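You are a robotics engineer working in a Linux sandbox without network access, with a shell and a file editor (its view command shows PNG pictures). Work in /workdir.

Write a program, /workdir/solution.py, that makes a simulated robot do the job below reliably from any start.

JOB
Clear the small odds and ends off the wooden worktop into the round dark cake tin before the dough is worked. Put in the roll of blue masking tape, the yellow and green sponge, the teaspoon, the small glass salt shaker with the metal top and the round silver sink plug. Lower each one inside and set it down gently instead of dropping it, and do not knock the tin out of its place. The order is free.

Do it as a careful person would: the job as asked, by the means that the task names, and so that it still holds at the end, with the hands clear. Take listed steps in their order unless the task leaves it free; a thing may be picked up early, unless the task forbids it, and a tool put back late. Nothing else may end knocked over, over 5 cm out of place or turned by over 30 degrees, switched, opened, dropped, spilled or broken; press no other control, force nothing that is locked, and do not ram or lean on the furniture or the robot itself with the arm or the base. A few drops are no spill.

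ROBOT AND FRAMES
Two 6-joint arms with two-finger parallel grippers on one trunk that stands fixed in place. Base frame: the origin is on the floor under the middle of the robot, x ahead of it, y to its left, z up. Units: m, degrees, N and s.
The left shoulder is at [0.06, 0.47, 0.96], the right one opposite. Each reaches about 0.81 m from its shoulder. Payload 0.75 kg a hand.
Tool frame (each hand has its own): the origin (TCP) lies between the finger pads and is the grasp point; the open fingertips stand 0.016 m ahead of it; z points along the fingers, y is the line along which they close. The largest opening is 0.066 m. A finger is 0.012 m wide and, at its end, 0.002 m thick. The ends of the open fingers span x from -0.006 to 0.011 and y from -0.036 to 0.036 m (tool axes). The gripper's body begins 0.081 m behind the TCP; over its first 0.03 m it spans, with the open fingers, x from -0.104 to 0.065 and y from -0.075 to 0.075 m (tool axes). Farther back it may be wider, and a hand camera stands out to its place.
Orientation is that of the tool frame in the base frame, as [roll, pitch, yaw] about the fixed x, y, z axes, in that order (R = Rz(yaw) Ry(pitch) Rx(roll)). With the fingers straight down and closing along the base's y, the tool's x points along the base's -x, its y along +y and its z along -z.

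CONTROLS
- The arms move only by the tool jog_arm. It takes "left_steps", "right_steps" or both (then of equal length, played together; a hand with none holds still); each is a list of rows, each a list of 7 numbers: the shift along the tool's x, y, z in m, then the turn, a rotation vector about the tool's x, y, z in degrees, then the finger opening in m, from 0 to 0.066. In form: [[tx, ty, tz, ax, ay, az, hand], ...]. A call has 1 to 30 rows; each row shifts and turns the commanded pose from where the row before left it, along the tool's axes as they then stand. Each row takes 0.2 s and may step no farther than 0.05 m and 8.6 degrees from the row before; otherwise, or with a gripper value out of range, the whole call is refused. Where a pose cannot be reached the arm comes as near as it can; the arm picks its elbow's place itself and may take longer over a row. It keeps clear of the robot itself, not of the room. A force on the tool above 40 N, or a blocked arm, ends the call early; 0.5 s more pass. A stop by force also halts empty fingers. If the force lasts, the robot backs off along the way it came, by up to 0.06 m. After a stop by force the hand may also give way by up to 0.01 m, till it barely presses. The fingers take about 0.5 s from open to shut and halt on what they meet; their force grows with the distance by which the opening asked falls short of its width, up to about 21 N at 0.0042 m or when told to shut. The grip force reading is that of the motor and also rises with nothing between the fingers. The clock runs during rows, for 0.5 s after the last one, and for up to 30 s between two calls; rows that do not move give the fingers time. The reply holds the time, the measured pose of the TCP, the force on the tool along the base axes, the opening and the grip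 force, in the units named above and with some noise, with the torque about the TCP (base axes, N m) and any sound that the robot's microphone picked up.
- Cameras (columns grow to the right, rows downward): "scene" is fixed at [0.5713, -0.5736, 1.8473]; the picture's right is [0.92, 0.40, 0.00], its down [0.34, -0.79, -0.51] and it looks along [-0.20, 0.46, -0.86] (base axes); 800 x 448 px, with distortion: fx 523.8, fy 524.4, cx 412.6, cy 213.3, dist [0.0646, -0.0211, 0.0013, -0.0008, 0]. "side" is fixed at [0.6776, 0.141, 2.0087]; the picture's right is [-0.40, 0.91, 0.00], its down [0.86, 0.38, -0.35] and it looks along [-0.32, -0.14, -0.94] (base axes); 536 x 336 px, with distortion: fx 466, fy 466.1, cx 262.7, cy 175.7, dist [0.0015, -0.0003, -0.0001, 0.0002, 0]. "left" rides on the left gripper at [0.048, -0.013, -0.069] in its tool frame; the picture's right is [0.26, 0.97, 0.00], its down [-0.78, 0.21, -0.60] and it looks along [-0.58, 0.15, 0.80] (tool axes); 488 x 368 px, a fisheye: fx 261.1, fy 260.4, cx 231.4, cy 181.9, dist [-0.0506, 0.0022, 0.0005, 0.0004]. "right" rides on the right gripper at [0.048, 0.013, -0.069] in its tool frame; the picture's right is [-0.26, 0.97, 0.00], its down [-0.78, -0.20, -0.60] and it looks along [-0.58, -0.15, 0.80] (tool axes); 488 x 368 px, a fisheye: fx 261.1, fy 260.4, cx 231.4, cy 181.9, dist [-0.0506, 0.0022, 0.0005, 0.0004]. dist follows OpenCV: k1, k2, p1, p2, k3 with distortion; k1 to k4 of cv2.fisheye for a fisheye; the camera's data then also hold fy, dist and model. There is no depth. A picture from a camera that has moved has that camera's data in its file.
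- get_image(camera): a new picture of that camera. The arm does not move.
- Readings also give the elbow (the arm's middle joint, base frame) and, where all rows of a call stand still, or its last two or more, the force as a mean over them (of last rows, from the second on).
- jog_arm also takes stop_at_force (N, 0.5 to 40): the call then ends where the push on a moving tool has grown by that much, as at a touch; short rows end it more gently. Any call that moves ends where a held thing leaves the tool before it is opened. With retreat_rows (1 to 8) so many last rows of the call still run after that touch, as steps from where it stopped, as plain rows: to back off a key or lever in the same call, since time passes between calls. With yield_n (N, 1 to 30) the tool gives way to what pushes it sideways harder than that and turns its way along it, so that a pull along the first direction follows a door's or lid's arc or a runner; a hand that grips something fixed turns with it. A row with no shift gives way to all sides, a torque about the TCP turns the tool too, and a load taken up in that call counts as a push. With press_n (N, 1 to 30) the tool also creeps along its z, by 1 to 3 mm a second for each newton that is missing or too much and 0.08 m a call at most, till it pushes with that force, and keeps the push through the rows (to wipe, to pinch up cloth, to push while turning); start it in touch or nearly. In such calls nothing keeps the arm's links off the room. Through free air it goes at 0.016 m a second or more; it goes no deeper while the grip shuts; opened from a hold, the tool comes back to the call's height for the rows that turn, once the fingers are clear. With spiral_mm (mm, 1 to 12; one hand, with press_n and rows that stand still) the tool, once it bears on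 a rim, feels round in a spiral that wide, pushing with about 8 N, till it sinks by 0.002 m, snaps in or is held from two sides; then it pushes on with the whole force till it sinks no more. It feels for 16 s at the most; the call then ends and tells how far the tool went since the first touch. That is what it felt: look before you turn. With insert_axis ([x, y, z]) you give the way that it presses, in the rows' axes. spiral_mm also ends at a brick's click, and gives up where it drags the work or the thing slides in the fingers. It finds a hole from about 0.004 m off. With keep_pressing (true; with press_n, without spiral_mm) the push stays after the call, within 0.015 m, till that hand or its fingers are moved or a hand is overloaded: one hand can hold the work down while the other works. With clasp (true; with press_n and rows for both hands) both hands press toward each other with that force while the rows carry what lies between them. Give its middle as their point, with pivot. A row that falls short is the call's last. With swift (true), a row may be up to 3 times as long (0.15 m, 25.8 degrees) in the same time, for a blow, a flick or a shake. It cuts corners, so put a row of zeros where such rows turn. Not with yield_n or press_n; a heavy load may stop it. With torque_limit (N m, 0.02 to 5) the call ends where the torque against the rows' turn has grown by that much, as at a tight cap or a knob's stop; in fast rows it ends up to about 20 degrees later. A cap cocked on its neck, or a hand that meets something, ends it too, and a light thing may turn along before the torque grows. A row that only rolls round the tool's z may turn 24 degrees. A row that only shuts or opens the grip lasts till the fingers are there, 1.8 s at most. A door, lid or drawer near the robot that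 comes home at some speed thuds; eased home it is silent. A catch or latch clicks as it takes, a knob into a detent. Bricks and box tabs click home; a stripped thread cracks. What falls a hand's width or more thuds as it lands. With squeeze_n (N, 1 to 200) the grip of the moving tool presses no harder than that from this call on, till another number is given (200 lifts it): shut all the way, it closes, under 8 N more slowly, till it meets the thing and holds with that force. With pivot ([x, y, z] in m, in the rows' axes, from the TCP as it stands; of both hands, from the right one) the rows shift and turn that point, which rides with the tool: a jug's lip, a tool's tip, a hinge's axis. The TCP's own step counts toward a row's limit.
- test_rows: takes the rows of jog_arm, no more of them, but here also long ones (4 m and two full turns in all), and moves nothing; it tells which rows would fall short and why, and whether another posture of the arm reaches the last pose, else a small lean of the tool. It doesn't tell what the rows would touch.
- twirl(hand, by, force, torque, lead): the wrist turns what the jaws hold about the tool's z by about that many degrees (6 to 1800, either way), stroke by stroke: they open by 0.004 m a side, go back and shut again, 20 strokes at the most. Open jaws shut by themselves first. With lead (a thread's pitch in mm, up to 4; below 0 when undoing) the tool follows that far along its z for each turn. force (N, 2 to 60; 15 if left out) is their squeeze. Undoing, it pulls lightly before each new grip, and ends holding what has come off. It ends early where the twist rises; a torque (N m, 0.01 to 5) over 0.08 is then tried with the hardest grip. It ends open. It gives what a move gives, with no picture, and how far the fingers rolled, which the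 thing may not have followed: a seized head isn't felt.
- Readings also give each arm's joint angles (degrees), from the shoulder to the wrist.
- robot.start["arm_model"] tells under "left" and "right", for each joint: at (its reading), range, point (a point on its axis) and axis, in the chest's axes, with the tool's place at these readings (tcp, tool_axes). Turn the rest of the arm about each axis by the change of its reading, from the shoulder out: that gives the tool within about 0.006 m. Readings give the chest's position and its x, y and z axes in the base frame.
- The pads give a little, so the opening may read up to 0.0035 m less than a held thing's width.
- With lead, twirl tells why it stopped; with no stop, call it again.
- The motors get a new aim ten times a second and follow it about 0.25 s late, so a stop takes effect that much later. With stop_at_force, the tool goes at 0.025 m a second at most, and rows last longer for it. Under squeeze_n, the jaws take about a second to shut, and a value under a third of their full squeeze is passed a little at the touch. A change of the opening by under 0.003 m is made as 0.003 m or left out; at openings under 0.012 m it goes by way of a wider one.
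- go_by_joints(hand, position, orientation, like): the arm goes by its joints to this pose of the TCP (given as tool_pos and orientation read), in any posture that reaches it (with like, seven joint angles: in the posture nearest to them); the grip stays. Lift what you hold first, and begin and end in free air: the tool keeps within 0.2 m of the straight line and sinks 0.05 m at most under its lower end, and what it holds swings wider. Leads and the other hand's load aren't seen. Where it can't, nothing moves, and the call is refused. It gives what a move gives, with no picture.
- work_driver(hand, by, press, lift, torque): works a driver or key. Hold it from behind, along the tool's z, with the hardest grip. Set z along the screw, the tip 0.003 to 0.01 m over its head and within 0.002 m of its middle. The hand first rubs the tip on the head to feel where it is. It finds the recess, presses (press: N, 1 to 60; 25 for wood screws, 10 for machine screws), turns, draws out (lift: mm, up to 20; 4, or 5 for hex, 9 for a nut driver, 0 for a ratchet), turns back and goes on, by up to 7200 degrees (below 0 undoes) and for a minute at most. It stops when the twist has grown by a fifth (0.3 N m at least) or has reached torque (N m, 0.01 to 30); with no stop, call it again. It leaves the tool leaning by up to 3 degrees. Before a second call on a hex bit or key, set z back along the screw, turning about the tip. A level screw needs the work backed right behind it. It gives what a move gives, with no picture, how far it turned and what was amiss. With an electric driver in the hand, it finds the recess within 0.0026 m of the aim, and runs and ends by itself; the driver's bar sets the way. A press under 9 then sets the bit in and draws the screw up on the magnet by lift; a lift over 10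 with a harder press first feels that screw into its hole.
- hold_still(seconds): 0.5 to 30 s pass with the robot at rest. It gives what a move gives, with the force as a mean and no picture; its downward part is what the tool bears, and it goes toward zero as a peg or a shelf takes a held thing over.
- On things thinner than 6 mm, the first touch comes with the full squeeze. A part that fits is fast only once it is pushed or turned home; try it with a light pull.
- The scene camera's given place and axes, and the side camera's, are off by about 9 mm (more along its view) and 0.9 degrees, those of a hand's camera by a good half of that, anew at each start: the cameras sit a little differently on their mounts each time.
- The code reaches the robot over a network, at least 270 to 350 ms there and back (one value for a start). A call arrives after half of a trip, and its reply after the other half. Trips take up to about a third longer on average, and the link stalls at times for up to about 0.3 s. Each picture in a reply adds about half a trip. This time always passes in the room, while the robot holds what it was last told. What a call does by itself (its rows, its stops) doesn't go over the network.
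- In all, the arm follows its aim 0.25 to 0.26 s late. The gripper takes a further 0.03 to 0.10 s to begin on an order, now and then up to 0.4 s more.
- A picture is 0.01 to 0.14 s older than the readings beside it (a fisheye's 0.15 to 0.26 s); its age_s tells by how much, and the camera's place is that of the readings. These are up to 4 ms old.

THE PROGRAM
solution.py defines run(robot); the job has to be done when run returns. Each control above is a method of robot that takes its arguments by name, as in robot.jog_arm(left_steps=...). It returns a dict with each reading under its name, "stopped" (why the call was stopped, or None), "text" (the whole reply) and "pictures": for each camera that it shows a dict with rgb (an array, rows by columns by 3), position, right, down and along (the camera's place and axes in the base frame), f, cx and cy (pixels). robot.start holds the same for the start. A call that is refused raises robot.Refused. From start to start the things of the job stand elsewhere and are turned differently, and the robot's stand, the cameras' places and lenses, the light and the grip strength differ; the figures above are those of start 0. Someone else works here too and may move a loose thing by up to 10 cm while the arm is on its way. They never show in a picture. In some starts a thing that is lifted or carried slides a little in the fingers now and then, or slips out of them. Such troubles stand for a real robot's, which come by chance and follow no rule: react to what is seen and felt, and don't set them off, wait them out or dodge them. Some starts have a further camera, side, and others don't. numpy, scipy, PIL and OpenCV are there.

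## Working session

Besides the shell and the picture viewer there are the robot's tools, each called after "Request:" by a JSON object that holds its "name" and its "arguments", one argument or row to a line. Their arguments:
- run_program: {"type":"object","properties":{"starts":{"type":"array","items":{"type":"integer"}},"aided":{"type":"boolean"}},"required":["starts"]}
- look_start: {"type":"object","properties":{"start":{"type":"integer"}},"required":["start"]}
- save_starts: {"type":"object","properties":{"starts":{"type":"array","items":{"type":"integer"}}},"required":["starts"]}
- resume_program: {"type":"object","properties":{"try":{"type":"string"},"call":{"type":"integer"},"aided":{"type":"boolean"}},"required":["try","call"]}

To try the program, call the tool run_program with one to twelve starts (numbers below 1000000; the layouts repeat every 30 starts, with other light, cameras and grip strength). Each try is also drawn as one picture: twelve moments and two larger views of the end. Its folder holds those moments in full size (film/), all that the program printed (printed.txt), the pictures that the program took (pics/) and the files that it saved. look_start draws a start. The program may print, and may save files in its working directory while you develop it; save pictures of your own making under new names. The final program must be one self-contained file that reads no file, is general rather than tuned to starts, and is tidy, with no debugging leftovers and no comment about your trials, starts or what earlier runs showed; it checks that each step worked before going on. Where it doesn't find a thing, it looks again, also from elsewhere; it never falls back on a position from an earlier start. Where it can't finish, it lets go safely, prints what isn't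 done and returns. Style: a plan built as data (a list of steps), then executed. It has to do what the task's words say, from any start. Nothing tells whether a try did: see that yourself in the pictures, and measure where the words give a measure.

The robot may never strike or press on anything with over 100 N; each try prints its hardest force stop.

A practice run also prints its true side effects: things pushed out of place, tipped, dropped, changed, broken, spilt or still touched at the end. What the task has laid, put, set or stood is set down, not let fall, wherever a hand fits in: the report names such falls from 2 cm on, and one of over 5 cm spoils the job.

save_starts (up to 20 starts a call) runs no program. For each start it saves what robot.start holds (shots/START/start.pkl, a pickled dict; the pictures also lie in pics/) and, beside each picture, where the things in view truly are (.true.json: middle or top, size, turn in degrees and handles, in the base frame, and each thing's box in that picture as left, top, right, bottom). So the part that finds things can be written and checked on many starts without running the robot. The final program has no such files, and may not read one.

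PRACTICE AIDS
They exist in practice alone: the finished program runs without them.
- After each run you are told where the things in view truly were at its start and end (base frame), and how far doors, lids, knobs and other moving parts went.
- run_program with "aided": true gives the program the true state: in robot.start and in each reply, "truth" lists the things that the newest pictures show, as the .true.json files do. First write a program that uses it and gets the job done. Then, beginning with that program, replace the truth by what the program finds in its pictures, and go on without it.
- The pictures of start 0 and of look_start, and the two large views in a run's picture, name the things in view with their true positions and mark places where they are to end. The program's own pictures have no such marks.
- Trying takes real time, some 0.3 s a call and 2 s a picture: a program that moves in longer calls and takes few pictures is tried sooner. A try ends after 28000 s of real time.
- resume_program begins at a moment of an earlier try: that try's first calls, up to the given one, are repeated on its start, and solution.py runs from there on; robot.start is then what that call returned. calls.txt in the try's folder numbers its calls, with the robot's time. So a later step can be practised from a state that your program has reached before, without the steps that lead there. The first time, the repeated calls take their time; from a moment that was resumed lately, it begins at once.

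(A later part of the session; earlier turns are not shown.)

```bash
cd /workdir; cat src/c_vision.py
```

```text
# ---------------------------------------------------------------- vision

WORKSPACE = ((0.12, 0.72), (-0.72, 0.72))
MAP_STEP = 0.002
WIDE_REACHES = (24, 16, 12, 8, 5, 3, 3)
FINGERS = Shape(tuple(
    Outline("finger", tuple(np.array([[x, side * (WIDE_OPEN / 2 + y), z] for x in span for y in (0, thickness)])
                            for span, thickness, z in (((-0.002, 0.0078), 0.0012, 0.0165),
                                                       ((-0.008, 0.0159), 0.0102, -0.0155))))
    for side in (-1, 1)), ())


class View:
    """A picture with its camera. The camera may truly be tilted a little about the pivot."""

    def __init__(self, picture, origin=None, axes=None, pivot=None, side=None):
        self.picture, self.side = picture, side
        self.origin = np.array(picture["position"]) if origin is None else origin
        self.axes = np.array([picture[key] for key in ("right", "down", "along")]) if axes is None else axes
        self.pivot = self.origin if pivot is None else pivot
        rows, columns = np.indices(picture["rgb"].shape[:2])
        lens = 1.03 * picture["f"] if picture["model"] == "fisheye" else np.inf
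        self.hidden = (np.hypot(columns - picture["cx"], rows - picture["cy"]) > lens).astype(np.uint8)
        self.maps = {}

    def project(self, points, tilt=(0, 0, 0)):
        picture, k = self.picture, self.picture["dist"]
        x, y, z = np.moveaxis(((points - self.pivot) @ spin(tilt) + self.pivot - self.origin) @ self.axes.T, -1, 0)
        if picture["model"] == "fisheye":
            radius = np.hypot(x, y) + 1e-9
            angle = np.arctan2(radius, z)
            scale = angle * np.polyval([*k[::-1], 1], angle ** 2) / radius
            x, y = x * scale, y * scale
        else:
            x, y = x / z, y / z
            square = x * x + y * y
            scale = np.polyval([k[4], k[1], k[0], 1], square) + 2 * (k[2] * y + k[3] * x)
            x, y = x * scale + k[3] * square, y * scale + k[2] * square
        return np.stack([x * picture["f"] + picture["cx"], y * picture["fy"] + picture["cy"]], -1)

    def without(self, points, tilt=(0, 0, 0)):
        """The same view, less what a convex body covers."""
        view = copy.copy(self)
        hull = cv2.convexHull(np.round(self.project(points, tilt)).astype(np.int32))
        view.hidden = cv2.polylines(cv2.fillConvexPoly(self.hidden.copy(), hull, 1), [hull], True, 1, 4)
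        view.maps = {}
        return view

    def evidence(self, colour):
        """How much each pixel has a colour, from 0 to 1, judged against the wood; NaN where hidden."""
        if colour not in self.maps:
            red, green, blue = cv2.split(cv2.GaussianBlur(self.picture["rgb"].astype(np.float32), (0, 0), 0.7))
            warmth = (red - blue) / (red + blue + 20)
            wood = (warmth > 0.15) & (red > 80)
            wood_warmth, wood_red = (np.median(warmth[wood]), np.median(red[wood])) if wood.any() else (0.3, 170)
            other = np.maximum(red, blue)
            value = {
                "blue": lambda: (-warmth - 0.05) / 0.2,
                "green": lambda: (green - other) / (green + other + 20) / 0.12,
                "metal": lambda: (wood_warmth - warmth - 0.05) / 0.2,
                "dark": lambda: np.log(0.8 * wood_red / (red + 5)) / 0.8,
                "brown": lambda: np.minimum((warmth - wood_warmth + 0.35 * np.log(wood_red / (red + 5))) / 0.2,
                                            (warmth - wood_warmth + 0.1) / 0.1),
                "finger": lambda: 1.2 - red / 150,
            }[colour]()
            self.maps[colour] = np.where(self.hidden, np.nan, np.clip(value, 0, 1)).astype(np.float32)
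        return self.maps[colour]

    def sample(self, colour, pixels):
        return cv2.remap(self.evidence(colour), pixels.astype(np.float32), None, cv2.INTER_LINEAR, borderValue=np.nan)


@dataclass
class Sighting:
    """A fitted pose with the camera's tilt, and the shares met of the outline in sight and of the whole outline."""
    pose: np.ndarray
    tilt: np.ndarray
    quality: float
    share: float


def pixels_of(view, points, state):
    return view.project(placed(points, state), state[4:])


def trace(view, outline, state, count=64):
    """Evenly spread points of an outline as the camera sees it, with outward normals in the picture."""
    points = np.vstack(outline.loops)
    pixels = pixels_of(view, points, state)
    if len(outline.loops) == 1:
        order = np.arange(len(points))[::-1]
    else:
        order = cv2.convexHull(pixels.astype(np.float32), returnPoints=False)[:, 0]
    order = np.r_[order, order[0]]
    run = np.r_[0, np.cumsum(np.linalg.norm(np.diff(pixels[order], axis=0), axis=1))]
    along = (np.arange(count) + 0.5) / count * run[-1] + np.array([[-1], [0], [1]])
    before, middle, after = np.stack([np.interp(along % run[-1], run, axis) for axis in points[order].T], -1)
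    tangent = pixels_of(view, after, state) - pixels_of(view, before, state)
    return middle, tangent[:, ::-1] * [1, -1] / (np.linalg.norm(tangent, axis=1, keepdims=True) + 1e-9)


def match_edges(view, outline, state, reach):
    """Look for the colour's edge across the outline, up to so many pixels to either side."""
    points, normals = trace(view, outline, state)
    pixels = pixels_of(view, points, state)
    offsets = np.arange(-reach - 2, reach + 2.1, 0.5)
    profile = outline.sign * view.sample(outline.colour, pixels[:, None] + offsets[:, None] * normals[:, None])
    drop = np.lib.stride_tricks.sliding_window_view(profile, 9, axis=1) @ np.array([1, 1, 1, 1, 0, -1, -1, -1, -1]) / 4
    offsets = offsets[4:-4]
    seen = np.isfinite(drop[:, len(offsets) // 2])
    if outline.colour == "dark":
        # Against a dark background there is no edge to be seen.
        seen &= profile[:, profile.shape[1] // 2 + 6] < 0.6
    drop = np.nan_to_num(drop)
    best = np.argmax(drop * (1 - 0.3 * (offsets / reach) ** 2), axis=1)[:, None]
    peak = np.take_along_axis(drop, best, 1)
    weight = np.maximum(drop - 0.6 * peak, 0) * (np.abs(offsets - offsets[best]) <= 2) + 1e-9 * (offsets == 0)
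    edge = (pixels * normals).sum(1) + weight @ offsets / weight.sum(1)
    shown = np.ones(len(points), bool)
    if outline.behind is not None:
        cover = cv2.convexHull(pixels_of(view, outline.behind, state).astype(np.float32))
        shown &= [cv2.pointPolygonTest(cover, pixel, False) < 0 for pixel in pixels.tolist()]
    return view, points, normals, edge, np.clip((peak[:, 0] - 0.15) / 0.3, 0, 1) * shown, seen & shown, shown


def fit(views, shape, prior, spread, reaches, start=None, slack=0.0):
    """Fit a pose and the camera's tilt (seven numbers) to the edges in the views.

    An edge counts as met within a pixel and a half or, if that is more, within slack metres.
    """
    state = np.array(prior if start is None else start, float)
    stiffness = np.maximum(spread, 1e-6) ** -2.0
    for reach in reaches:
        matches = [match_edges(view, outline, state, reach)
                   for view in views for outline in shape.seen_from(view.origin - prior[:3])]
        misses = [np.concatenate([(pixels_of(view, points, state + nudge) * normals).sum(1) - edge
                                  for view, points, normals, edge, *_ in matches])
                  for nudge in 1e-4 * np.eye(8, 7, -1)]
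        miss, slope = misses[0], (np.array(misses[1:]) - misses[0]).T / 1e-4
        strength, seen, shown = (np.concatenate([match[i] for match in matches]) for i in (4, 5, 6))
        step = np.zeros(7)
        for scale in (reach, reach / 2, reach / 3, reach / 3):
            weight = 2 * strength / reach ** 2 / (1 + ((miss + slope @ step) / scale) ** 2) ** 2
            step = np.linalg.solve(slope.T * weight @ slope + np.diag(stiffness),
                                   stiffness * (prior - state) - slope.T @ (weight * miss))
        state += step
    close = np.abs(miss + slope @ step) < np.maximum(1.5, slack * np.linalg.norm(slope[:, :3], axis=1))
    met, seen, shown = (counts.reshape(len(views), -1).sum(1) for counts in (strength * close, seen, shown))
    quality = (met / np.maximum(seen, shape.least_share * shown)).min()
    return Sighting(state[:4], state[4:], float(quality), float(met.sum() / shown.sum()))


def contrast_map(view, outline, points, tilt):
    """How a colour stands out from its surroundings on a plane. Broad patches of it are background."""
    pixels = view.project(points, tilt)
    value = view.sample(outline.colour, pixels)
    seen, value = np.isfinite(value), np.nan_to_num(value)
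    if outline.colour == "metal":
        width = int((np.ptp(outline.loops[0][:, 1]) + 0.02) / MAP_STEP) | 1
        broad = cv2.morphologyEx(((value > 0.25) | ~seen).astype(np.uint8), cv2.MORPH_OPEN,
                                 cv2.getStructuringElement(cv2.MORPH_ELLIPSE, (width, width)))
        coloured = (view.sample("blue", pixels) > 0.6) | (view.sample("green", pixels) > 0.6)
        seen &= cv2.dilate(broad | cv2.medianBlur(coloured.astype(np.uint8), 3), np.ones((5, 5))) == 0
    seen = seen.astype(np.float32)
    surround = cv2.GaussianBlur(value * seen, (0, 0), 5) / (cv2.GaussianBlur(seen, (0, 0), 5) + 1e-6)
    return outline.sign * (value - surround) * seen


def search(view, shape, region, level, tilt, count=3):
    """The best places for a shape that stands at a level, by correlation on maps of its loops' planes."""
    xs, ys = (np.arange(low - 0.1, high + 0.1, MAP_STEP) for low, high in region)
    grid = np.stack([*np.meshgrid(xs, ys, indexing="ij"), np.zeros((len(xs), len(ys)))], -1)
    layers = [(loop, contrast_map(view, outline, grid + (level + loop[:, 2].mean()) * UP, tilt))
              for outline in shape.outlines for loop in outline.loops]
    yaws = np.arange(0, shape.period or 0.1, np.radians(7.5))
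    scores = np.zeros((len(yaws), len(xs), len(ys)), np.float32)
    for score, yaw in zip(scores, yaws):
        for loop, contrast in layers:
            corners = (loop @ turn(2, -yaw))[:, 1::-1] / MAP_STEP
            half = int(np.abs(corners).max()) + 12
            polygon = np.round(4 * (corners + half) + 1.5).astype(np.int32)
            fine = cv2.fillPoly(np.zeros((8 * half + 4,) * 2, np.float32), [polygon], 1)
            mask = cv2.resize(fine, None, fx=0.25, fy=0.25, interpolation=cv2.INTER_AREA)
            ideal = (mask * (mask - cv2.GaussianBlur(mask, (0, 0), 5))).sum()
            score += cv2.filter2D(contrast, -1, mask / ideal / len(layers), borderType=cv2.BORDER_CONSTANT)
    best, turned = scores.max(0), scores.argmax(0)
    margin = round(0.1 / MAP_STEP)
    within = np.pad(np.ones(np.subtract(best.shape, 2 * margin), bool), margin)
    peaks = within & (best == cv2.dilate(best, np.ones((15, 15))))
    ranked = sorted(zip(*np.nonzero(peaks)), key=lambda cell: -best[cell])[:count]
    return [(float(best[i, j]), np.array([xs[i], ys[j], level, yaws[turned[i, j]]])) for i, j in ranked]


def find(view, name, region, tilt, doubt, level=TABLE, guess=None):
    """The best sighting of a thing within a region, or None. Doubt is how unsure the camera's tilt is."""
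    shape = SHAPES[name]
    spread = np.array([0.01, 0.01, 0.004, 0.15 * bool(shape.period), doubt, doubt, doubt / 2])
    sightings = [fit([view], shape, np.r_[pose, tilt], spread, (9, 6, 4, 3, 3))
                 for score, pose in search(view, shape, region, level, tilt) if score > shape.least_score]
    if guess is not None:
        sightings.append(fit([view], shape, np.r_[guess, tilt], spread, WIDE_REACHES))
    return max((s for s in sightings if s.quality > shape.least_quality), key=lambda s: s.share, default=None)


def around(pose, distance):
    return [(middle - distance, middle + distance) for middle in pose[:2]]


def calibrate(picture, origin, axes):
    """The hand camera's true place and axes in the tool frame, from the outline of the open fingers."""
    view = View(picture, origin, axes)
    spread = np.array([0.005, 0.005, 0.006, 0, 0.01, 0.01, 0.01])
    found = max((fit([view], FINGERS, np.zeros(7), spread, (16, 12, 8, 5, 3, 3, 3), [x, y, z, 0, 0, 0, 0])
                 for x in (-0.005, 0.005) for y in (-0.004, 0.004) for z in (-0.006, 0.006)),
                key=lambda sighting: sighting.quality)
    return origin - found.pose[:3], axes @ spin(found.tilt).T, found.quality
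```

```bash
cd /workdir; cat src/f_job.py
```

```text
# ---------------------------------------------------------------- the job

LOOKOUT_ROWS = ((0.29, (0.14, 0.26, 0.38, 0.5)), (0.36, (0.17, 0.31, 0.44, 0.56)), (0.23, (0.08, 0.22, 0.37, 0.53)))
LOOKOUT_Z = 1.16
PARKED = (0.29, 0.5)
GOOD_SHARE = 0.22
MOST_ROUNDS = 14


def support_of(sightings):
    return sum(sighting.share ** 2 for sighting in sightings.values())


class Job:
    """Looks at the worktop, plans, and carries out the steps."""

    def __init__(self, robot):
        self.robot = robot
        self.hands = {side: Hand(robot, side) for side in SHOULDERS}
        self.scene = Scene()
        self.poses, self.packed = self.scene.poses, self.scene.packed
        self.sweeps = 0
        self.carried = None
        self.lost = {}
        self.fallen = set()

    # -- looking

    def go_to_lookout(self, hand, x, outward):
        position = np.array([x, np.copysign(outward, SHOULDERS[hand.side][1]), LOOKOUT_Z])
        if np.linalg.norm(hand.position - position) > 0.02:
            hand.travel(position, attitude(), self.scene.solids(), 0.02)

    def sweep(self):
        """Views of the worktop from all cameras, each time from another row of places."""
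        x, row = LOOKOUT_ROWS[self.sweeps % len(LOOKOUT_ROWS)]
        self.sweeps += 1
        views = []
        for hand in sorted(self.hands.values(), key=lambda hand: abs(hand.position[1])):
            for outward in row:
                self.go_to_lookout(hand, x, outward)
                views.append(hand.look())
        return views + [View(self.robot.get_image(camera=camera)["pictures"][camera])
                        for camera in self.robot.start["pictures"] if camera not in self.hands]

    def survey(self):
        """Note what lies on the worktop, and look from further places as long as something is missing.

        What has slipped over the tin and is not found outside it has fallen in.
        """
        views = []
        for _ in LOOKOUT_ROWS:
            views += self.sweep()
            best_views = self.interpret(views)
            for name in set(GRIPS) - set(best_views) - self.packed:
                self.poses.pop(name, None)
            if not self.scene.missing():
                break
        if TIN not in self.poses:
            raise Setback("the tin is not to be seen")
        if [hand for hand in self.hands.values() if not hand.aligned and self.align(hand, best_views)]:
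            self.interpret(views)
        for name, pose in self.lost.items():
            if name in self.scene.missing() and apart(pose, self.poses[TIN]) < TIN_INSIDE + 0.02:
                self.poses[name] = pose
                self.packed.add(name)
                self.fallen.add(name)
        self.lost.clear()

    def agreeing(self, views, name):
        """The sightings of a thing at the place for which there is most support, by the number of their view."""
        found = {index: sighting for index, view in enumerate(views) if (sighting := self.spot(view, name))}
        groups = [{index: other for index, other in found.items() if apart(other.pose, sighting.pose) < 0.045}
                  for sighting in found.values()]
        return max(groups, key=support_of, default={})

    def interpret(self, views):
        """Note each thing outside the tin where most sightings agree. Returns the view that shows each one best."""
        views, best_views = list(views), {}
        for rivals in ((TIN,), (MILL,), (TAPE,), (SPONGE,), (PLUG,), (SPOON,), (SHAKER, TOPPLED)):
            name, group = max(((name, self.agreeing(views, name)) for name in rivals), key=lambda r: support_of(r[1]))
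            if support_of(group) < SHAPES[name].least_support:
                continue
            weights = {index: sighting.share ** 4 for index, sighting in group.items()}
            middle = np.average([group[index].pose[:2] for index in weights], axis=0, weights=list(weights.values()))
            best = max(weights, key=weights.get)
            self.scene.note(name, np.r_[middle, TABLE, group[best].pose[3]])
            self.packed.difference_update(rivals)
            self.fallen.difference_update(rivals)
            best_views[name] = views[best]
            for index, view in enumerate(views):
                if index in group:
                    views[index] = view.without(placed(SHAPES[name].skin, group[index].pose), group[index].tilt)
                elif name == TIN and (not view.side or apart(view.origin, middle) < 0.4):
                    views[index] = view.without(placed(SHAPES[TIN].skin, self.poses[TIN]), self.tilt_of(view))
        return best_views

    def tilt_of(self, view):
        return self.hands[view.side].tilt if view.side else np.zeros(3)

    def spot(self, view, name):
        """A sighting of a thing anywhere on the worktop, but not in the tin. A fixed camera's counts for less."""
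        region = (WORKSPACE[0], around(view.origin, 0.25)[1]) if view.side else WORKSPACE
        sighting = find(view, name, region, self.tilt_of(view), 0.01 if view.side else 0.0)
        if sighting and name != TIN and TIN in self.poses and apart(sighting.pose, self.poses[TIN]) < TIN_INSIDE:
            return None
        if sighting and not view.side:
            sighting.share *= 0.55
        return sighting

    def align(self, hand, best_views):
        """Learn how a hand is tilted, from a far and a near view of one thing. False if none will do."""
        for name in (SHAKER, PLUG, TAPE, SPONGE):
            if name in best_views and best_views[name].side == hand.side:
                position = np.r_[self.poses[name][:2] - [0.02, 0], TABLE + 0.135]
                if joint_room(joints_for(hand.side, position, attitude())) > 0:
                    hand.travel(*self.hover(hand, position, attitude(), 0), self.scene.solids(), 0.025)
                    views = [best_views[name], hand.look()]
                    hand.aligned = self.sight(hand, name, views[1:]) and self.refine(hand, name, views)
                    self.go_to_lookout(hand, *PARKED)
                    if hand.aligned:
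                        break
        return hand.aligned

    def sight(self, hand, name, views, least_share=0.0):
        """Find a thing anew near where it was, by the best of some views. False unless that much outline is met."""
        known = self.poses[name]
        for other in {PLUG, SPOON} & set(self.poses) - self.packed if name in (SHAKER, TOPPLED) else ():
            views = [view.without(placed(SHAPES[other].skin, self.poses[other]), hand.tilt) for view in views]
        sightings = (find(view, name, around(known, 0.13), hand.tilt, 0.02, guess=known) for view in views)
        sighting = max(filter(None, sightings), key=lambda sighting: sighting.share, default=None)
        if sighting is None or sighting.share < least_share:
            return False
        if SHAPES[name].period:
            sighting.pose[3] -= SHAPES[name].period * np.round((sighting.pose[3] - known[3]) / SHAPES[name].period)
        self.scene.note(name, sighting.pose)
        hand.tilt = sighting.tilt
        return True

    def refine(self, hand, name, views):
        """Fit a thing and the hand's tilt to all the views of it; False if they do not agree."""
        shape = SHAPES[name]
        prior = np.r_[self.poses[name][:2], TABLE, self.poses[name][3], hand.tilt]
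        spread = np.array([0.015, 0.015, 0.004, 0.15 * bool(shape.period), 0.04, 0.04, 0.01])
        sighting = fit(views, shape, prior, spread, WIDE_REACHES, np.r_[self.poses[name], hand.tilt], slack=0.001)
        if sighting.quality < 0.7 * shape.least_quality:
            return False
        self.scene.note(name, sighting.pose)
        hand.tilt = sighting.tilt
        return True

    def check_neighbours(self, view, hand, name):
        """Correct the places of the tall things that show well in a view of a thing."""
        view = view.without(placed(SHAPES[name].skin, self.poses[name]), hand.tilt)
        for other in {TIN, MILL, SHAKER} & set(self.poses) - self.packed - {name}:
            if apart(self.poses[other], self.poses[name]) < 0.3:
                sighting = find(view, other, around(self.poses[other], 0.11), hand.tilt, 0.0)
                if sighting and sighting.share > (0.25 if apart(sighting.pose, self.poses[other]) < 0.03 else 0.55):
                    self.scene.note(other, sighting.pose)

    # -- picking up

    def grasp_of(self, step):
        """The thing's pose as it is now known, turned as the step takes it, and the hand's pose for that."""
        pose = self.poses[step.name].copy()
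        period = SHAPES[step.name].period
        pose[3] = pose[3] + period * np.round((step.source[3] - pose[3]) / period) if period else step.source[3]
        return pose, *grasp_pose(step.name, pose, step.hold, step.lean)

    def room_to_pick(self, step):
        poses, solids = self.grasp_of(step)[0][None], self.scene.solids(step.name)
        return grasp_room(step.side, step.name, poses, step.hold, step.lean, solids, True)[0][0]

    def hover(self, hand, position, rotation, height):
        """The pose on the way in at a height over a grasp, raised until it keeps well clear."""
        position = position + height * way_in(rotation)
        while hand.room(position, rotation, self.scene.solids()) < 0.03:
            position = position + 0.01 * UP
        return position, rotation

    def close_in(self, step):
        """Bring the open hand just over the thing, looking as it goes. False if the step no longer suits."""
        name, hand = step.name, self.hands[step.side]
        near = SHAPES[name].height - step.hold[2] + GRIPS[name].depth + 0.012
        least_room = np.clip(self.room_to_pick(step) - 0.003, 0.002, 0.009)
        hand.travel(*self.hover(hand, *self.grasp_of(step)[1:], near + 0.06), self.scene.solids(), 0.025)
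        hand.open_wide(self.scene.solids(name), GRIPS[name].opening)
        views = [hand.look()]
        if not self.sight(hand, name, views):
            raise Setback(f"the {name} is not where it was")
        for _ in range(5):
            self.check_neighbours(views[0], hand, name)
            if self.room_to_pick(step) < least_room or apart(self.poses[name], step.source) > 0.06:
                return False
            _, position, rotation = self.grasp_of(step)
            height, line, solids = hand.position[2] - position[2], way_in(rotation), self.scene.solids()
            goal = position + max(near, height - 0.07) * line
            if len(views) > 1 and np.linalg.norm(goal - hand.position) < 0.006:
                return True
            hand.open_wide(self.scene.solids(name), GRIPS[name].opening, goal)
            if apart(goal, hand.position) > 0.02 + (height - near) * np.hypot(*line[:2]):
                hand.travel(goal, rotation, solids, min(0.015, hand.room(goal, rotation, solids)))
            else:
                hand.move(goal, rotation)
            views.append(hand.look())
            if not self.refine(hand, name, views):
                return False
        return False

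    def pick_up(self, step):
        """Close the fingers on the thing, check their opening, and lift it."""
        name, hand = step.name, self.hands[step.side]
        grip = GRIPS[name]
        pose, position, rotation = self.grasp_of(step)
        if grip.opening < hand.opening:
            hand.set_opening(grip.opening)
        hand.move(position, rotation, speed=0.006, tolerance=0.012)
        for _ in range(2):
            # Going back up would turn the shoulder's friction round, which is less exact than staying low.
            goal = np.r_[position[:2], min(position[2], hand.position[2])]
            if np.linalg.norm(hand.position - goal) > 0.003:
                hand.move(goal, rotation, tolerance=0.008)
                hand.set_opening(grip.opening)
        hand.set_opening(min(grip.widths[1], grip.opening), 0.007)
        hand.set_opening(0, squeeze_n=grip.squeeze)
        if not grip.widths[0] < hand.width < grip.widths[1]:
            raise Setback(f"the fingers shut to {hand.width * 1000:.1f} mm, not on the {name}")
        pieces = placed(SHAPES[name].pieces, pose) - position
        hanging = pieces - grip.sag * np.linalg.norm(pieces[..., :2], axis=-1, keepdims=True) * UP
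        hand.load, hand.least_width = np.hstack([pieces, hanging]) @ rotation, grip.widths[0]
        self.carried = step, pose
        hand.move(hand.position + 0.03 * UP, speed=0.01)

    # -- setting down

    def set_down(self, hand, name, position, rotation, soft, above, below=0.0):
        """Lower the load until it rests, let go, and rise clear. Soft things give way before they are felt.

        If it finds no rest within so much above and below the expected height, it is lifted again: False.
        """
        start = hand.position
        touched = hand.lower(position, rotation, (0.004 if soft else 0.014) + below)
        if hand.position[2] - position[2] > above or not (touched or soft):
            hand.move(start, speed=0.006, tolerance=0.05)
            return False
        hand.load = self.carried = None
        rest = hand.position
        for wider in (0, 0.012, 0.024):
            hand.set_opening(min(GRIPS[name].release + wider, WIDE_OPEN), 0.004)
            hand.move(np.r_[hand.position[:2], start[2] + 0.01], speed=0.01, tolerance=0.05)
            if hand.is_empty():
                hand.open_wide(self.scene.solids(name), GRIPS[name].release)
                return True
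            print(f"The {name} has come up with the hand, and is lowered again.")
            hand.lower(rest, rotation, 0.0)
        raise Setback(f"the {name} clings to the {hand.side} hand")

    def put_on_worktop(self, step, goal):
        name, hand = step.name, self.hands[step.side]
        position, rotation = grasp_pose(name, goal, step.hold, step.lean)
        over = position + (SHAPES[name].height - step.hold[2] + 0.035) * UP
        hand.travel(over, rotation, self.scene.solids(name), 0.02)
        if not self.set_down(hand, name, position, rotation, name == SPONGE, above=0.025):
            raise Setback(f"the {name} did not come to rest on the worktop")
        self.scene.note(name, goal)

    def aim_into_tin(self, step):
        """The pose for the held thing in the tin as it now stands, and the hand's pose for that."""
        goals = look_alikes(step.name, step.goal + np.r_[(self.poses[TIN] - step.tin)[:3], 0])
        solids = tall(self.scene.solids(step.name))
        rooms, twists = grasp_room(step.side, step.name, goals, step.hold, step.lean, solids, False)
        best = np.argmin(risk(rooms) + 0.03 * np.abs(twists - twists[0]))
        if rooms[best] < 0.001:
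            raise Setback(f"no room to lower the {step.name} into the tin")
        return goals[best], *grasp_pose(step.name, goals[best], step.hold, step.lean)

    def rim_in_sight(self, view, shifts):
        """The share of the tin's rim that would show against the worktop after each of some shifts of the camera."""
        rim = placed(SHAPES[TIN].outlines[0].loops[1], self.poses[TIN])
        shown = np.isfinite(view.sample("dark", view.project(rim - shifts[:, None], self.tilt_of(view))))
        rays = rim - shifts[:, None] - view.origin
        behind = rim - rays * TIN_RIM / rays[..., 2:]
        return (shown & (behind[..., 0] > self.scene.worktop[0, 0])).mean(1)

    def sight_tin(self, hand, name):
        """Find the tin from over it, or else from places beside that where more of its rim is in sight."""
        views, (over, rotation) = [hand.look()], hand.pose
        if self.sight(hand, TIN, views, GOOD_SHARE):
            return
        shifts = np.vstack([circle(0.05, 0, 12), circle(0.085, 0, 12)])
        in_sight = self.rim_in_sight(views[0], shifts)
        strain = risk(joint_room(joints_for(hand.side, over + shifts, rotation)) + 0.003)
        for shift in shifts[np.argsort(np.linalg.norm(shifts, axis=1) - in_sight + strain)[:3]]:
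            hand.travel(over + shift, rotation, self.scene.solids(name), 0.02)
            views.append(hand.look())
            if self.sight(hand, TIN, views[-1:], GOOD_SHARE):
                return
        if not self.sight(hand, TIN, views):
            raise Setback("the tin is not where it was")

    def put_in_tin(self, step):
        """Bring the held thing over its place, correcting by the tin's rim, and set it down."""
        name, hand = step.name, self.hands[step.side]
        top = max(self.poses[inside][2] + SHAPES[inside].height for inside in (TIN, *self.packed))
        for looks, height in enumerate((0.03, 0.012, 0.012, 0.012, 0.012)):
            goal, position, rotation = self.aim_into_tin(step)
            over = position + (top + height - goal[2]) * UP
            if looks > 1 and np.linalg.norm(over - hand.position) < 0.01:
                break
            if looks and apart(over, hand.position) < 0.03:
                hand.move(over, rotation)
            else:
                hand.travel(over, rotation, self.scene.solids(name), 0.02)
            if looks:
                self.sight(hand, TIN, [hand.look()], GOOD_SHARE)
            else:
                self.sight_tin(hand, name)
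        support = SUPPORTS[name]
        above = 0.03 if self.scene.blocked[name] and name != SHAKER else 0.015
        below = 0.0 if support in {TIN, *self.packed} else SHAPES[support].height
        if not self.set_down(hand, name, position, rotation, SPONGE in (name, support), above, below):
            self.scene.blocked[name].append((goal - self.poses[TIN])[:2])
            raise Setback(f"the {name} did not come to rest at its place in the tin")
        self.poses[name] = goal
        self.packed.add(name)
        if name == SPONGE:
            self.measure(hand, name)

    def measure(self, hand, name):
        """Note where a thing just put in has come to lie."""
        pose = self.poses[name]
        if sighting := find(hand.look(), name, around(pose, 0.03), hand.tilt, 0.0, pose[2], pose):
            self.scene.note(name, sighting.pose)

    def let_go(self):
        """Put back what is carried, or at least lower it until it rests, and bring the hands up open."""
        if self.carried:
            step, pose = self.carried
            hand = self.hands[step.side]
            if hand.load is not None:
                with reported():
                    self.put_on_worktop(step, pose)
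            if hand.load is not None:
                with reported():
                    hand.lower(np.r_[hand.position[:2], TABLE + step.hold[2]], hand.pose[1], 0.01)
            elif self.carried:
                self.lost[step.name] = np.r_[hand.position[:2], TABLE + TIN_FLOOR, pose[3]]
            self.carried = None
        for hand in self.hands.values():
            with reported():
                hand.withdraw()

    # -- the steps

    def execute(self, step):
        print(f"{step.name}: {step.side} hand, {'to a handier place' if step.tin is None else 'into the tin'}")
        self.scene.tried[step.name].append(step)
        self.go_to_lookout(self.hands["left" if step.side == "right" else "right"], *PARKED)
        if self.close_in(step):
            self.pick_up(step)
            if step.stand_up:
                upright = Step(SHAKER, *stood_up(step.side, step.hold, step.lean), step.source, step.goal)
                self.put_on_worktop(upright, step.goal)
            elif step.tin is None:
                self.put_on_worktop(step, step.goal)
            else:
                self.put_in_tin(step)

    def run(self):
        """Look, plan and act, until a look shows nothing more to do. After each step the rest is planned anew."""
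        for _ in range(MOST_ROUNDS):
            with reported():
                self.survey()
                self.scene.outline_worktop()
                plan = make_plan(self.scene)
                if not plan:
                    break
                while plan:
                    self.execute(plan[0])
                    plan = make_plan(self.scene)
            self.let_go()
        for hand in self.hands.values():
            with reported():
                self.go_to_lookout(hand, *PARKED)
        faults = [f"the {name} is not in the tin" for name in ORDER if name not in self.packed]
        faults += [f"the {name} slipped over the tin and was not set down" for name in sorted(self.fallen)]
        print("Not done: " + "; ".join(faults) if faults else "All five things have been set down in the tin.")


def run(robot):
    Job(robot).run()
```

```bash
cd /workdir; cat src/e_plan.py
```

```text
# ---------------------------------------------------------------- planning

LEANS = np.radians(np.arange(-50, 51, 5))
ALL_YAWS = np.radians(np.arange(0, 360, 15))
REGRASP_COST = 0.15
REPEAT_COST = 0.03
BLOCKED_COST = 0.4
EDGE_COST = 0.15
HOPELESS = 2.0
MOST_TRIES = 10
TIN_INSIDE = 0.098
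TIN_SPOTS = np.mgrid[-7:8, -7:8].reshape(2, -1).T / 100
SUPPORTS = {PLUG: TIN, SPONGE: TIN, SPOON: SPONGE, SHAKER: TIN, TAPE: SPONGE}
LEVELS = {PLUG: TIN_FLOOR, SPONGE: TIN_FLOOR, SPOON: TIN_FLOOR + 0.031, SHAKER: TIN_FLOOR, TAPE: TIN_FLOOR + 0.037}


class Scene:
    """What is known: the poses of the things, which are in the tin, and what has been tried with each."""

    def __init__(self):
        self.poses = {}
        self.packed = set()
        self.worktop = None
        self.tried = {name: [] for name in GRIPS}
        self.blocked = {name: [] for name in ORDER}

    def note(self, name, pose):
        """Take a new pose of a thing. What lies in the tin goes along with it."""
        if name == TIN:
            for inside in self.packed:
                self.poses[inside] = self.poses[inside] + np.r_[(pose - self.poses[TIN])[:3], 0]
        self.poses.pop({SHAKER: TOPPLED, TOPPLED: SHAKER}.get(name), None)
        self.poses[name] = np.array(pose)

    def outline_worktop(self):
        """The worktop reaches at least as far as the things that are first seen on it: its two corners."""
        if self.worktop is None:
            feet = np.vstack([placed(SHAPES[name].skin, pose)[:, :2] for name, pose in self.poses.items()])
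            self.worktop = np.array([feet.min(0), feet.max(0)])

    def solids(self, *but):
        """The room that the things take, less the named ones."""
        return [(*placed(np.array([[x, y, 0]]), pose)[0, :2], middle, half, pose[2] + top)
                for name, pose in self.poses.items() if name not in but
                for x, y, middle, half, top in SHAPES[name].solids]

    def missing(self):
        """The things whose place is not known."""
        return {TIN, MILL, *ORDER} - {SHAKER if name == TOPPLED else name for name in self.poses}

    def to_fetch(self, name):
        return name in self.poses and name not in self.packed and len(self.tried[name]) < MOST_TRIES


@dataclass(frozen=True)
class Step:
    """Take a thing from one pose to another with one grip.

    The goal lies in the tin if the tin's pose is given. With stand_up the thing is turned upright on the way.
    """
    name: str
    side: str
    hold: tuple
    lean: float
    source: np.ndarray
    goal: np.ndarray
    tin: np.ndarray = None
    stand_up: bool = False


def risk(margin):
    """The cost of a clearance: 1 at a touch, and next to nothing from two centimetres on."""
    return np.exp(-np.maximum(margin, -0.04) / 0.004)


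def tall(solids):
    return [solid for solid in solids if solid[4] > TABLE + 0.05]


def grasp_pose(name, pose, hold, lean):
    rotation = attitude(pose[..., 3] + hold[3], lean, hold[4])
    pads = placed(np.array([hold[:3]]), pose)[..., 0, :]
    return pads - rotation @ (FINGERTIP - GRIPS[name].depth * UP), rotation


def way_in(rotation):
    """The line, one metre high, by which a grasp is neared: upright, or along the fingers to keep the thing in view."""
    along = rotation[..., 2] / rotation[..., 2:, 2]
    return np.where(rotation[..., 2:, 0] < 0, along, UP)


def turned(poses, yaws):
    """Each pose with each of some yaws added."""
    return (np.reshape(poses, (-1, 1, 4)) + np.outer(yaws, [0, 0, 0, 1])).reshape(-1, 4)


def look_alikes(name, poses):
    """The poses at which a thing lies just as it does at the given ones."""
    period = SHAPES[name].period
    return turned(poses, np.arange(0, 6, period) if period else ALL_YAWS)


def reach_aslant(side, name, poses, position, rotation, solids):
    """The joints' room if a thing comes down into the tin from a little nearer the shoulder, where it can."""
    nearer = (SHOULDERS[side] - position) * [1, 1, 0]
    nearer *= 0.018 / np.linalg.norm(nearer, axis=1, keepdims=True)
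    passes = clearance(placed(SHAPES[name].skin, poses) + nearer[:, None], solids) > 0.01
    return np.where(passes, joint_room(joints_for(side, position + nearer, rotation)), -1)


def grasp_room(side, name, poses, hold, lean, solids, picking):
    """Clearance of the hand (-1 out of reach) and its wrist roll, for each pose of a thing.

    Over the tin's rim the arm may fall a little short, but the room so gained counts for less.
    """
    position, rotation = grasp_pose(name, poses, hold, lean)
    rise = 0.04 * way_in(rotation) if picking else (TABLE + TIN_RIM + 0.012 - poses[:, 2:3]) * UP
    joints = joints_for(side, position, rotation)
    reach = joint_room(joints_for(side, position + rise, rotation))
    if not picking:
        tight = (reach < 0.008) & (joint_room(joints) > 0)
        aslant = reach_aslant(side, name, poses[tight], (position + rise)[tight], rotation[tight], solids)
        reach[tight] = np.maximum(reach[tight], aslant / 3)
    room = np.minimum(joint_room(joints), reach)
    free = room > 0
    cloud = hand_points(GRIPS[name].opening if picking else GRIPS[name].release)
    points = position[free, None] + cloud @ np.swapaxes(rotation[free], 1, 2)
    rooms = [room[free], clearance(points, solids), points[:, -len(HAND_BODY):, 2].min(1) - TABLE - 0.005]
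    if picking:
        rooms.append(clearance(points + rise[free, None], tall(solids)))
    room[free], room[~free] = np.min(rooms, axis=0), -1
    return room, joints[:, 5]


def grasps_of(name):
    """The hands, holds and leans for a thing. One that sags does so least with the fingers pointing toward it."""
    grip = GRIPS[name]
    return [(side, hold, lean) for side in SHOULDERS for hold in grip.holds for lean in LEANS
            if not grip.sag or lean * np.sign(hold[0] * np.cos(hold[3]) + hold[1] * np.sin(hold[3])) < 0.1]


def grasp_costs(name, poses, solids, picking, grasps=None):
    """Cost and wrist roll of each way to grasp a thing (rows) at each of some poses (columns)."""
    grasps = grasps or grasps_of(name)
    rooms, twists = zip(*(grasp_room(side, name, poses, hold, lean, solids, picking) for side, hold, lean in grasps))
    slants = [[0.02 * (lean + 0.15) ** 2 + 0.3 * abs(hold[4])] for _, hold, lean in grasps]
    return risk(np.array(rooms)) + slants, np.array(twists)


def repeat_costs(name, poses, tried):
    """The cost of taking a thing much as an earlier step tried to, for each way (rows) and pose (columns)."""
    grasps = grasps_of(name)
    repeats = np.zeros((len(grasps), len(poses)))
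    for step in tried:
        same_grasp = [(side, hold) == (step.side, step.hold) and abs(lean - step.lean) < 0.3
                      for side, hold, lean in grasps]
        offsets = poses - step.source
        repeats += np.outer(same_grasp, (np.hypot(*offsets.T[:2]) < 0.02) & (np.cos(offsets[:, 3]) > 0.85))
    return REPEAT_COST * repeats ** 2


def best_step(name, source, goal, solids, tried, tin=None):
    """The step with most room at both ends, little lean and little turning of the wrist."""
    sources, goals = look_alikes(name, source), look_alikes(name, goal)
    pick, pick_twist = grasp_costs(name, sources, solids, True)
    pick += repeat_costs(name, sources, tried)
    put, put_twist = grasp_costs(name, goals, solids if tin is None else tall(solids), tin is None)
    cost = pick[:, :, None] + put[:, None] + 0.003 * np.abs(pick_twist[:, :, None] - put_twist[:, None])
    grasp, start, end = np.unravel_index(np.argmin(cost), cost.shape)
    return Step(name, *grasps_of(name)[grasp], sources[start], goals[end], tin)


def footprint(name, poses):
    """The middles and radii of the discs that a thing covers at each of some poses."""
    solids = np.array(SHAPES[name].solids, float)
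    return placed(solids[:, :3] * [1, 1, 0], poses)[..., :2], solids[:, 2] + solids[:, 3]


def pair_costs(name, poses, other, other_poses):
    """The cost of each pair of poses of two things in the tin: one rests on the other, or keeps away from it."""
    if SUPPORTS[other] == name:
        return risk(0.026 - np.linalg.norm(poses[:, None, :2] - other_poses[:, :2], axis=-1))
    (middles, radii), (other_middles, other_radii) = footprint(name, poses), footprint(other, other_poses)
    distances = np.linalg.norm(middles[:, None, :, None] - other_middles[:, None], axis=-1)
    return risk((distances - radii[:, None] - other_radii).min((2, 3)))


def stopovers(name, scene, solids):
    """Poses on the worktop near the tin at which a thing can be put down for another grip, and their costs.

    These grow toward other things and toward the front edge, and where an earlier stop has not helped.
    """
    (low_x, low_y), (high_x, high_y) = worktop = scene.worktop
    places = np.mgrid[low_x + 0.035:high_x:0.035, low_y:high_y:0.04, TABLE:TABLE + 1, 0:1].reshape(4, -1).T
    places = places[np.abs(np.linalg.norm(places[:, :2] - scene.poses[TIN][:2], axis=1) - 0.21) < 0.07]
    stops = turned(places, ALL_YAWS[::2])
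    skins = placed(SHAPES[name].skin, stops)
    on_worktop = ((skins[..., :2] > worktop[0]) & (skins[..., :2] < worktop[1])).all((1, 2))
    gaps = clearance(skins, solids)
    costs = risk(gaps - 0.008) + EDGE_COST * np.exp((low_x - skins[..., 0].min(1)) / 0.022)
    for step in scene.tried[name]:
        costs += REGRASP_COST * (np.linalg.norm(stops[:, :2] - step.goal[:2], axis=1) < 0.025)
    return stops[on_worktop & (gaps > 0.015)], costs[on_worktop & (gaps > 0.015)]


def ways_to_fetch(name, scene, solids):
    """The stopovers, first of them None for no stop, and the cost of each grasp (rows) by way of each (columns)."""
    if not scene.to_fetch(name):
        return [None], np.zeros((len(grasps_of(name)), 1))
    sources = look_alikes(name, scene.poses[name])
    direct = grasp_costs(name, sources, solids, True)[0] + repeat_costs(name, sources, scene.tried[name])
    direct = direct.min(1, keepdims=True)
    stops, stop_costs = stopovers(name, scene, solids)
    at_stop = grasp_costs(name, stops, solids, True)[0]
    there = (direct + at_stop).min(0)
    if not SHAPES[name].period:
        there = np.where((stops[:, None, :2] == stops[:, :2]).all(2), there, np.inf).min(1, initial=np.inf)
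    return [None, *stops], np.c_[direct, REGRASP_COST + stop_costs + there + at_stop]


def stood_up(side, hold, lean):
    """What a grasp of the toppled shaker becomes when the hand has turned it upright."""
    return side, (0, 0, SHAPES[SHAKER].height / 2 + hold[0], hold[3], 0), lean + np.cos(hold[3]) * np.pi / 2


def steps_to_stand_up(scene):
    """The steps that stand a toppled shaker on its foot, after turning it on the worktop if need be."""
    source, solids, grasps = scene.poses[TOPPLED], scene.solids(TOPPLED), grasps_of(TOPPLED)
    stands, stand_costs = stopovers(SHAKER, scene, solids)
    put = grasp_costs(SHAKER, stands, solids, True, [stood_up(*grasp) for grasp in grasps])[0] + stand_costs
    stops, fetch = ways_to_fetch(TOPPLED, scene, solids)
    total = fetch.min(1) + put.min(1, initial=np.inf)
    if total.min() > HOPELESS:
        return []
    best = total.argmin()
    stop = stops[fetch[best].argmin()]
    steps = [] if stop is None else [best_step(TOPPLED, source, stop, solids, scene.tried[TOPPLED])]
    start = source if stop is None else stop
    way = np.hypot(*(stands - start).T[:2]) - 0.1 * np.cos(stands[:, 3] - start[3])
    return [*steps, Step(TOPPLED, *grasps[best], start, stands[np.argmin(put[best] + 0.03 * way)], stand_up=True)]


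class Options:
    """The poses in the tin that a thing can be given, what each costs, and the steps that take it there."""

    def __init__(self, name, scene, gone):
        self.name, self.tin, self.tried = name, scene.poses[TIN], scene.tried[name]
        self.source = scene.poses[name] if scene.to_fetch(name) else None
        if name in scene.packed:
            self.spots, self.costs = scene.poses[name][None], np.zeros(1)
            return
        self.solids = scene.solids(name, *gone)
        self.spots, self.costs = self.spots_in_tin()
        for offset in scene.blocked[name]:
            self.costs += BLOCKED_COST * (np.linalg.norm(self.spots[:, :2] - self.tin[:2] - offset, axis=1) < 0.025)
        put = grasp_costs(name, look_alikes(name, self.spots), tall(self.solids), False)[0]
        put = put.reshape(len(put), len(self.spots), -1).min(2)
        self.stops, fetch = ways_to_fetch(name, scene, self.solids)
        total = fetch.min(1, keepdims=True) + put
        self.costs += total.min(0)
        self.ways = fetch.argmin(1)[total.argmin(0)]

    def spots_in_tin(self):
        period = SHAPES[self.name].period
        spots = np.c_[TIN_SPOTS + self.tin[:2], np.tile([self.tin[2] + LEVELS[self.name], 0], (len(TIN_SPOTS), 1))]
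        spots = turned(spots, ALL_YAWS[ALL_YAWS < period - 0.01] if period else [0])
        middles, radii = footprint(self.name, spots)
        wall = TIN_INSIDE - (np.linalg.norm(middles - self.tin[:2], axis=-1) + radii).max(1)
        return spots[wall > 0.006], risk(wall[wall > 0.006])

    def steps(self, index):
        if self.source is None or self.costs[index] > HOPELESS:
            return []
        stop = self.stops[self.ways[index]]
        if stop is None:
            return [best_step(self.name, self.source, self.spots[index], self.solids, self.tried, self.tin)]
        return [best_step(self.name, self.source, stop, self.solids, self.tried),
                best_step(self.name, stop, self.spots[index], self.solids, self.tried, self.tin)]


def make_plan(scene):
    """The steps that are left, for the arrangement in the tin that leaves most room for things and hands.

    Once the sponge and the shaker have their places, those of the other three do not depend on each other.
    """
    options, gone = {}, []
    for name in ORDER:
        options[name] = Options(name, scene, gone)
        if options[name].source is not None and options[name].costs.min() <= HOPELESS:
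            gone.append(name)
    pairs = {(name, other): pair_costs(name, options[name].spots, other, options[other].spots)
             for name in (SPONGE, SHAKER) for other in ORDER if other not in (name, SPONGE)}
    others = (PLUG, SPOON, TAPE)

    def costs_of(name, sponge):
        return options[name].costs + pairs[SPONGE, name][sponge] + pairs[SHAKER, name]

    total = options[SPONGE].costs[:, None] + options[SHAKER].costs + pairs[SPONGE, SHAKER]
    total += [sum(costs_of(name, sponge).min(1) for name in others) for sponge in range(len(total))]
    chosen = dict(zip((SPONGE, SHAKER), np.unravel_index(np.argmin(total), total.shape)))
    chosen.update({name: np.argmin(costs_of(name, chosen[SPONGE])[chosen[SHAKER]]) for name in others})
    first = steps_to_stand_up(scene) if scene.to_fetch(TOPPLED) else []
    return first + [step for name in ORDER for step in options[name].steps(chosen[name])]
```

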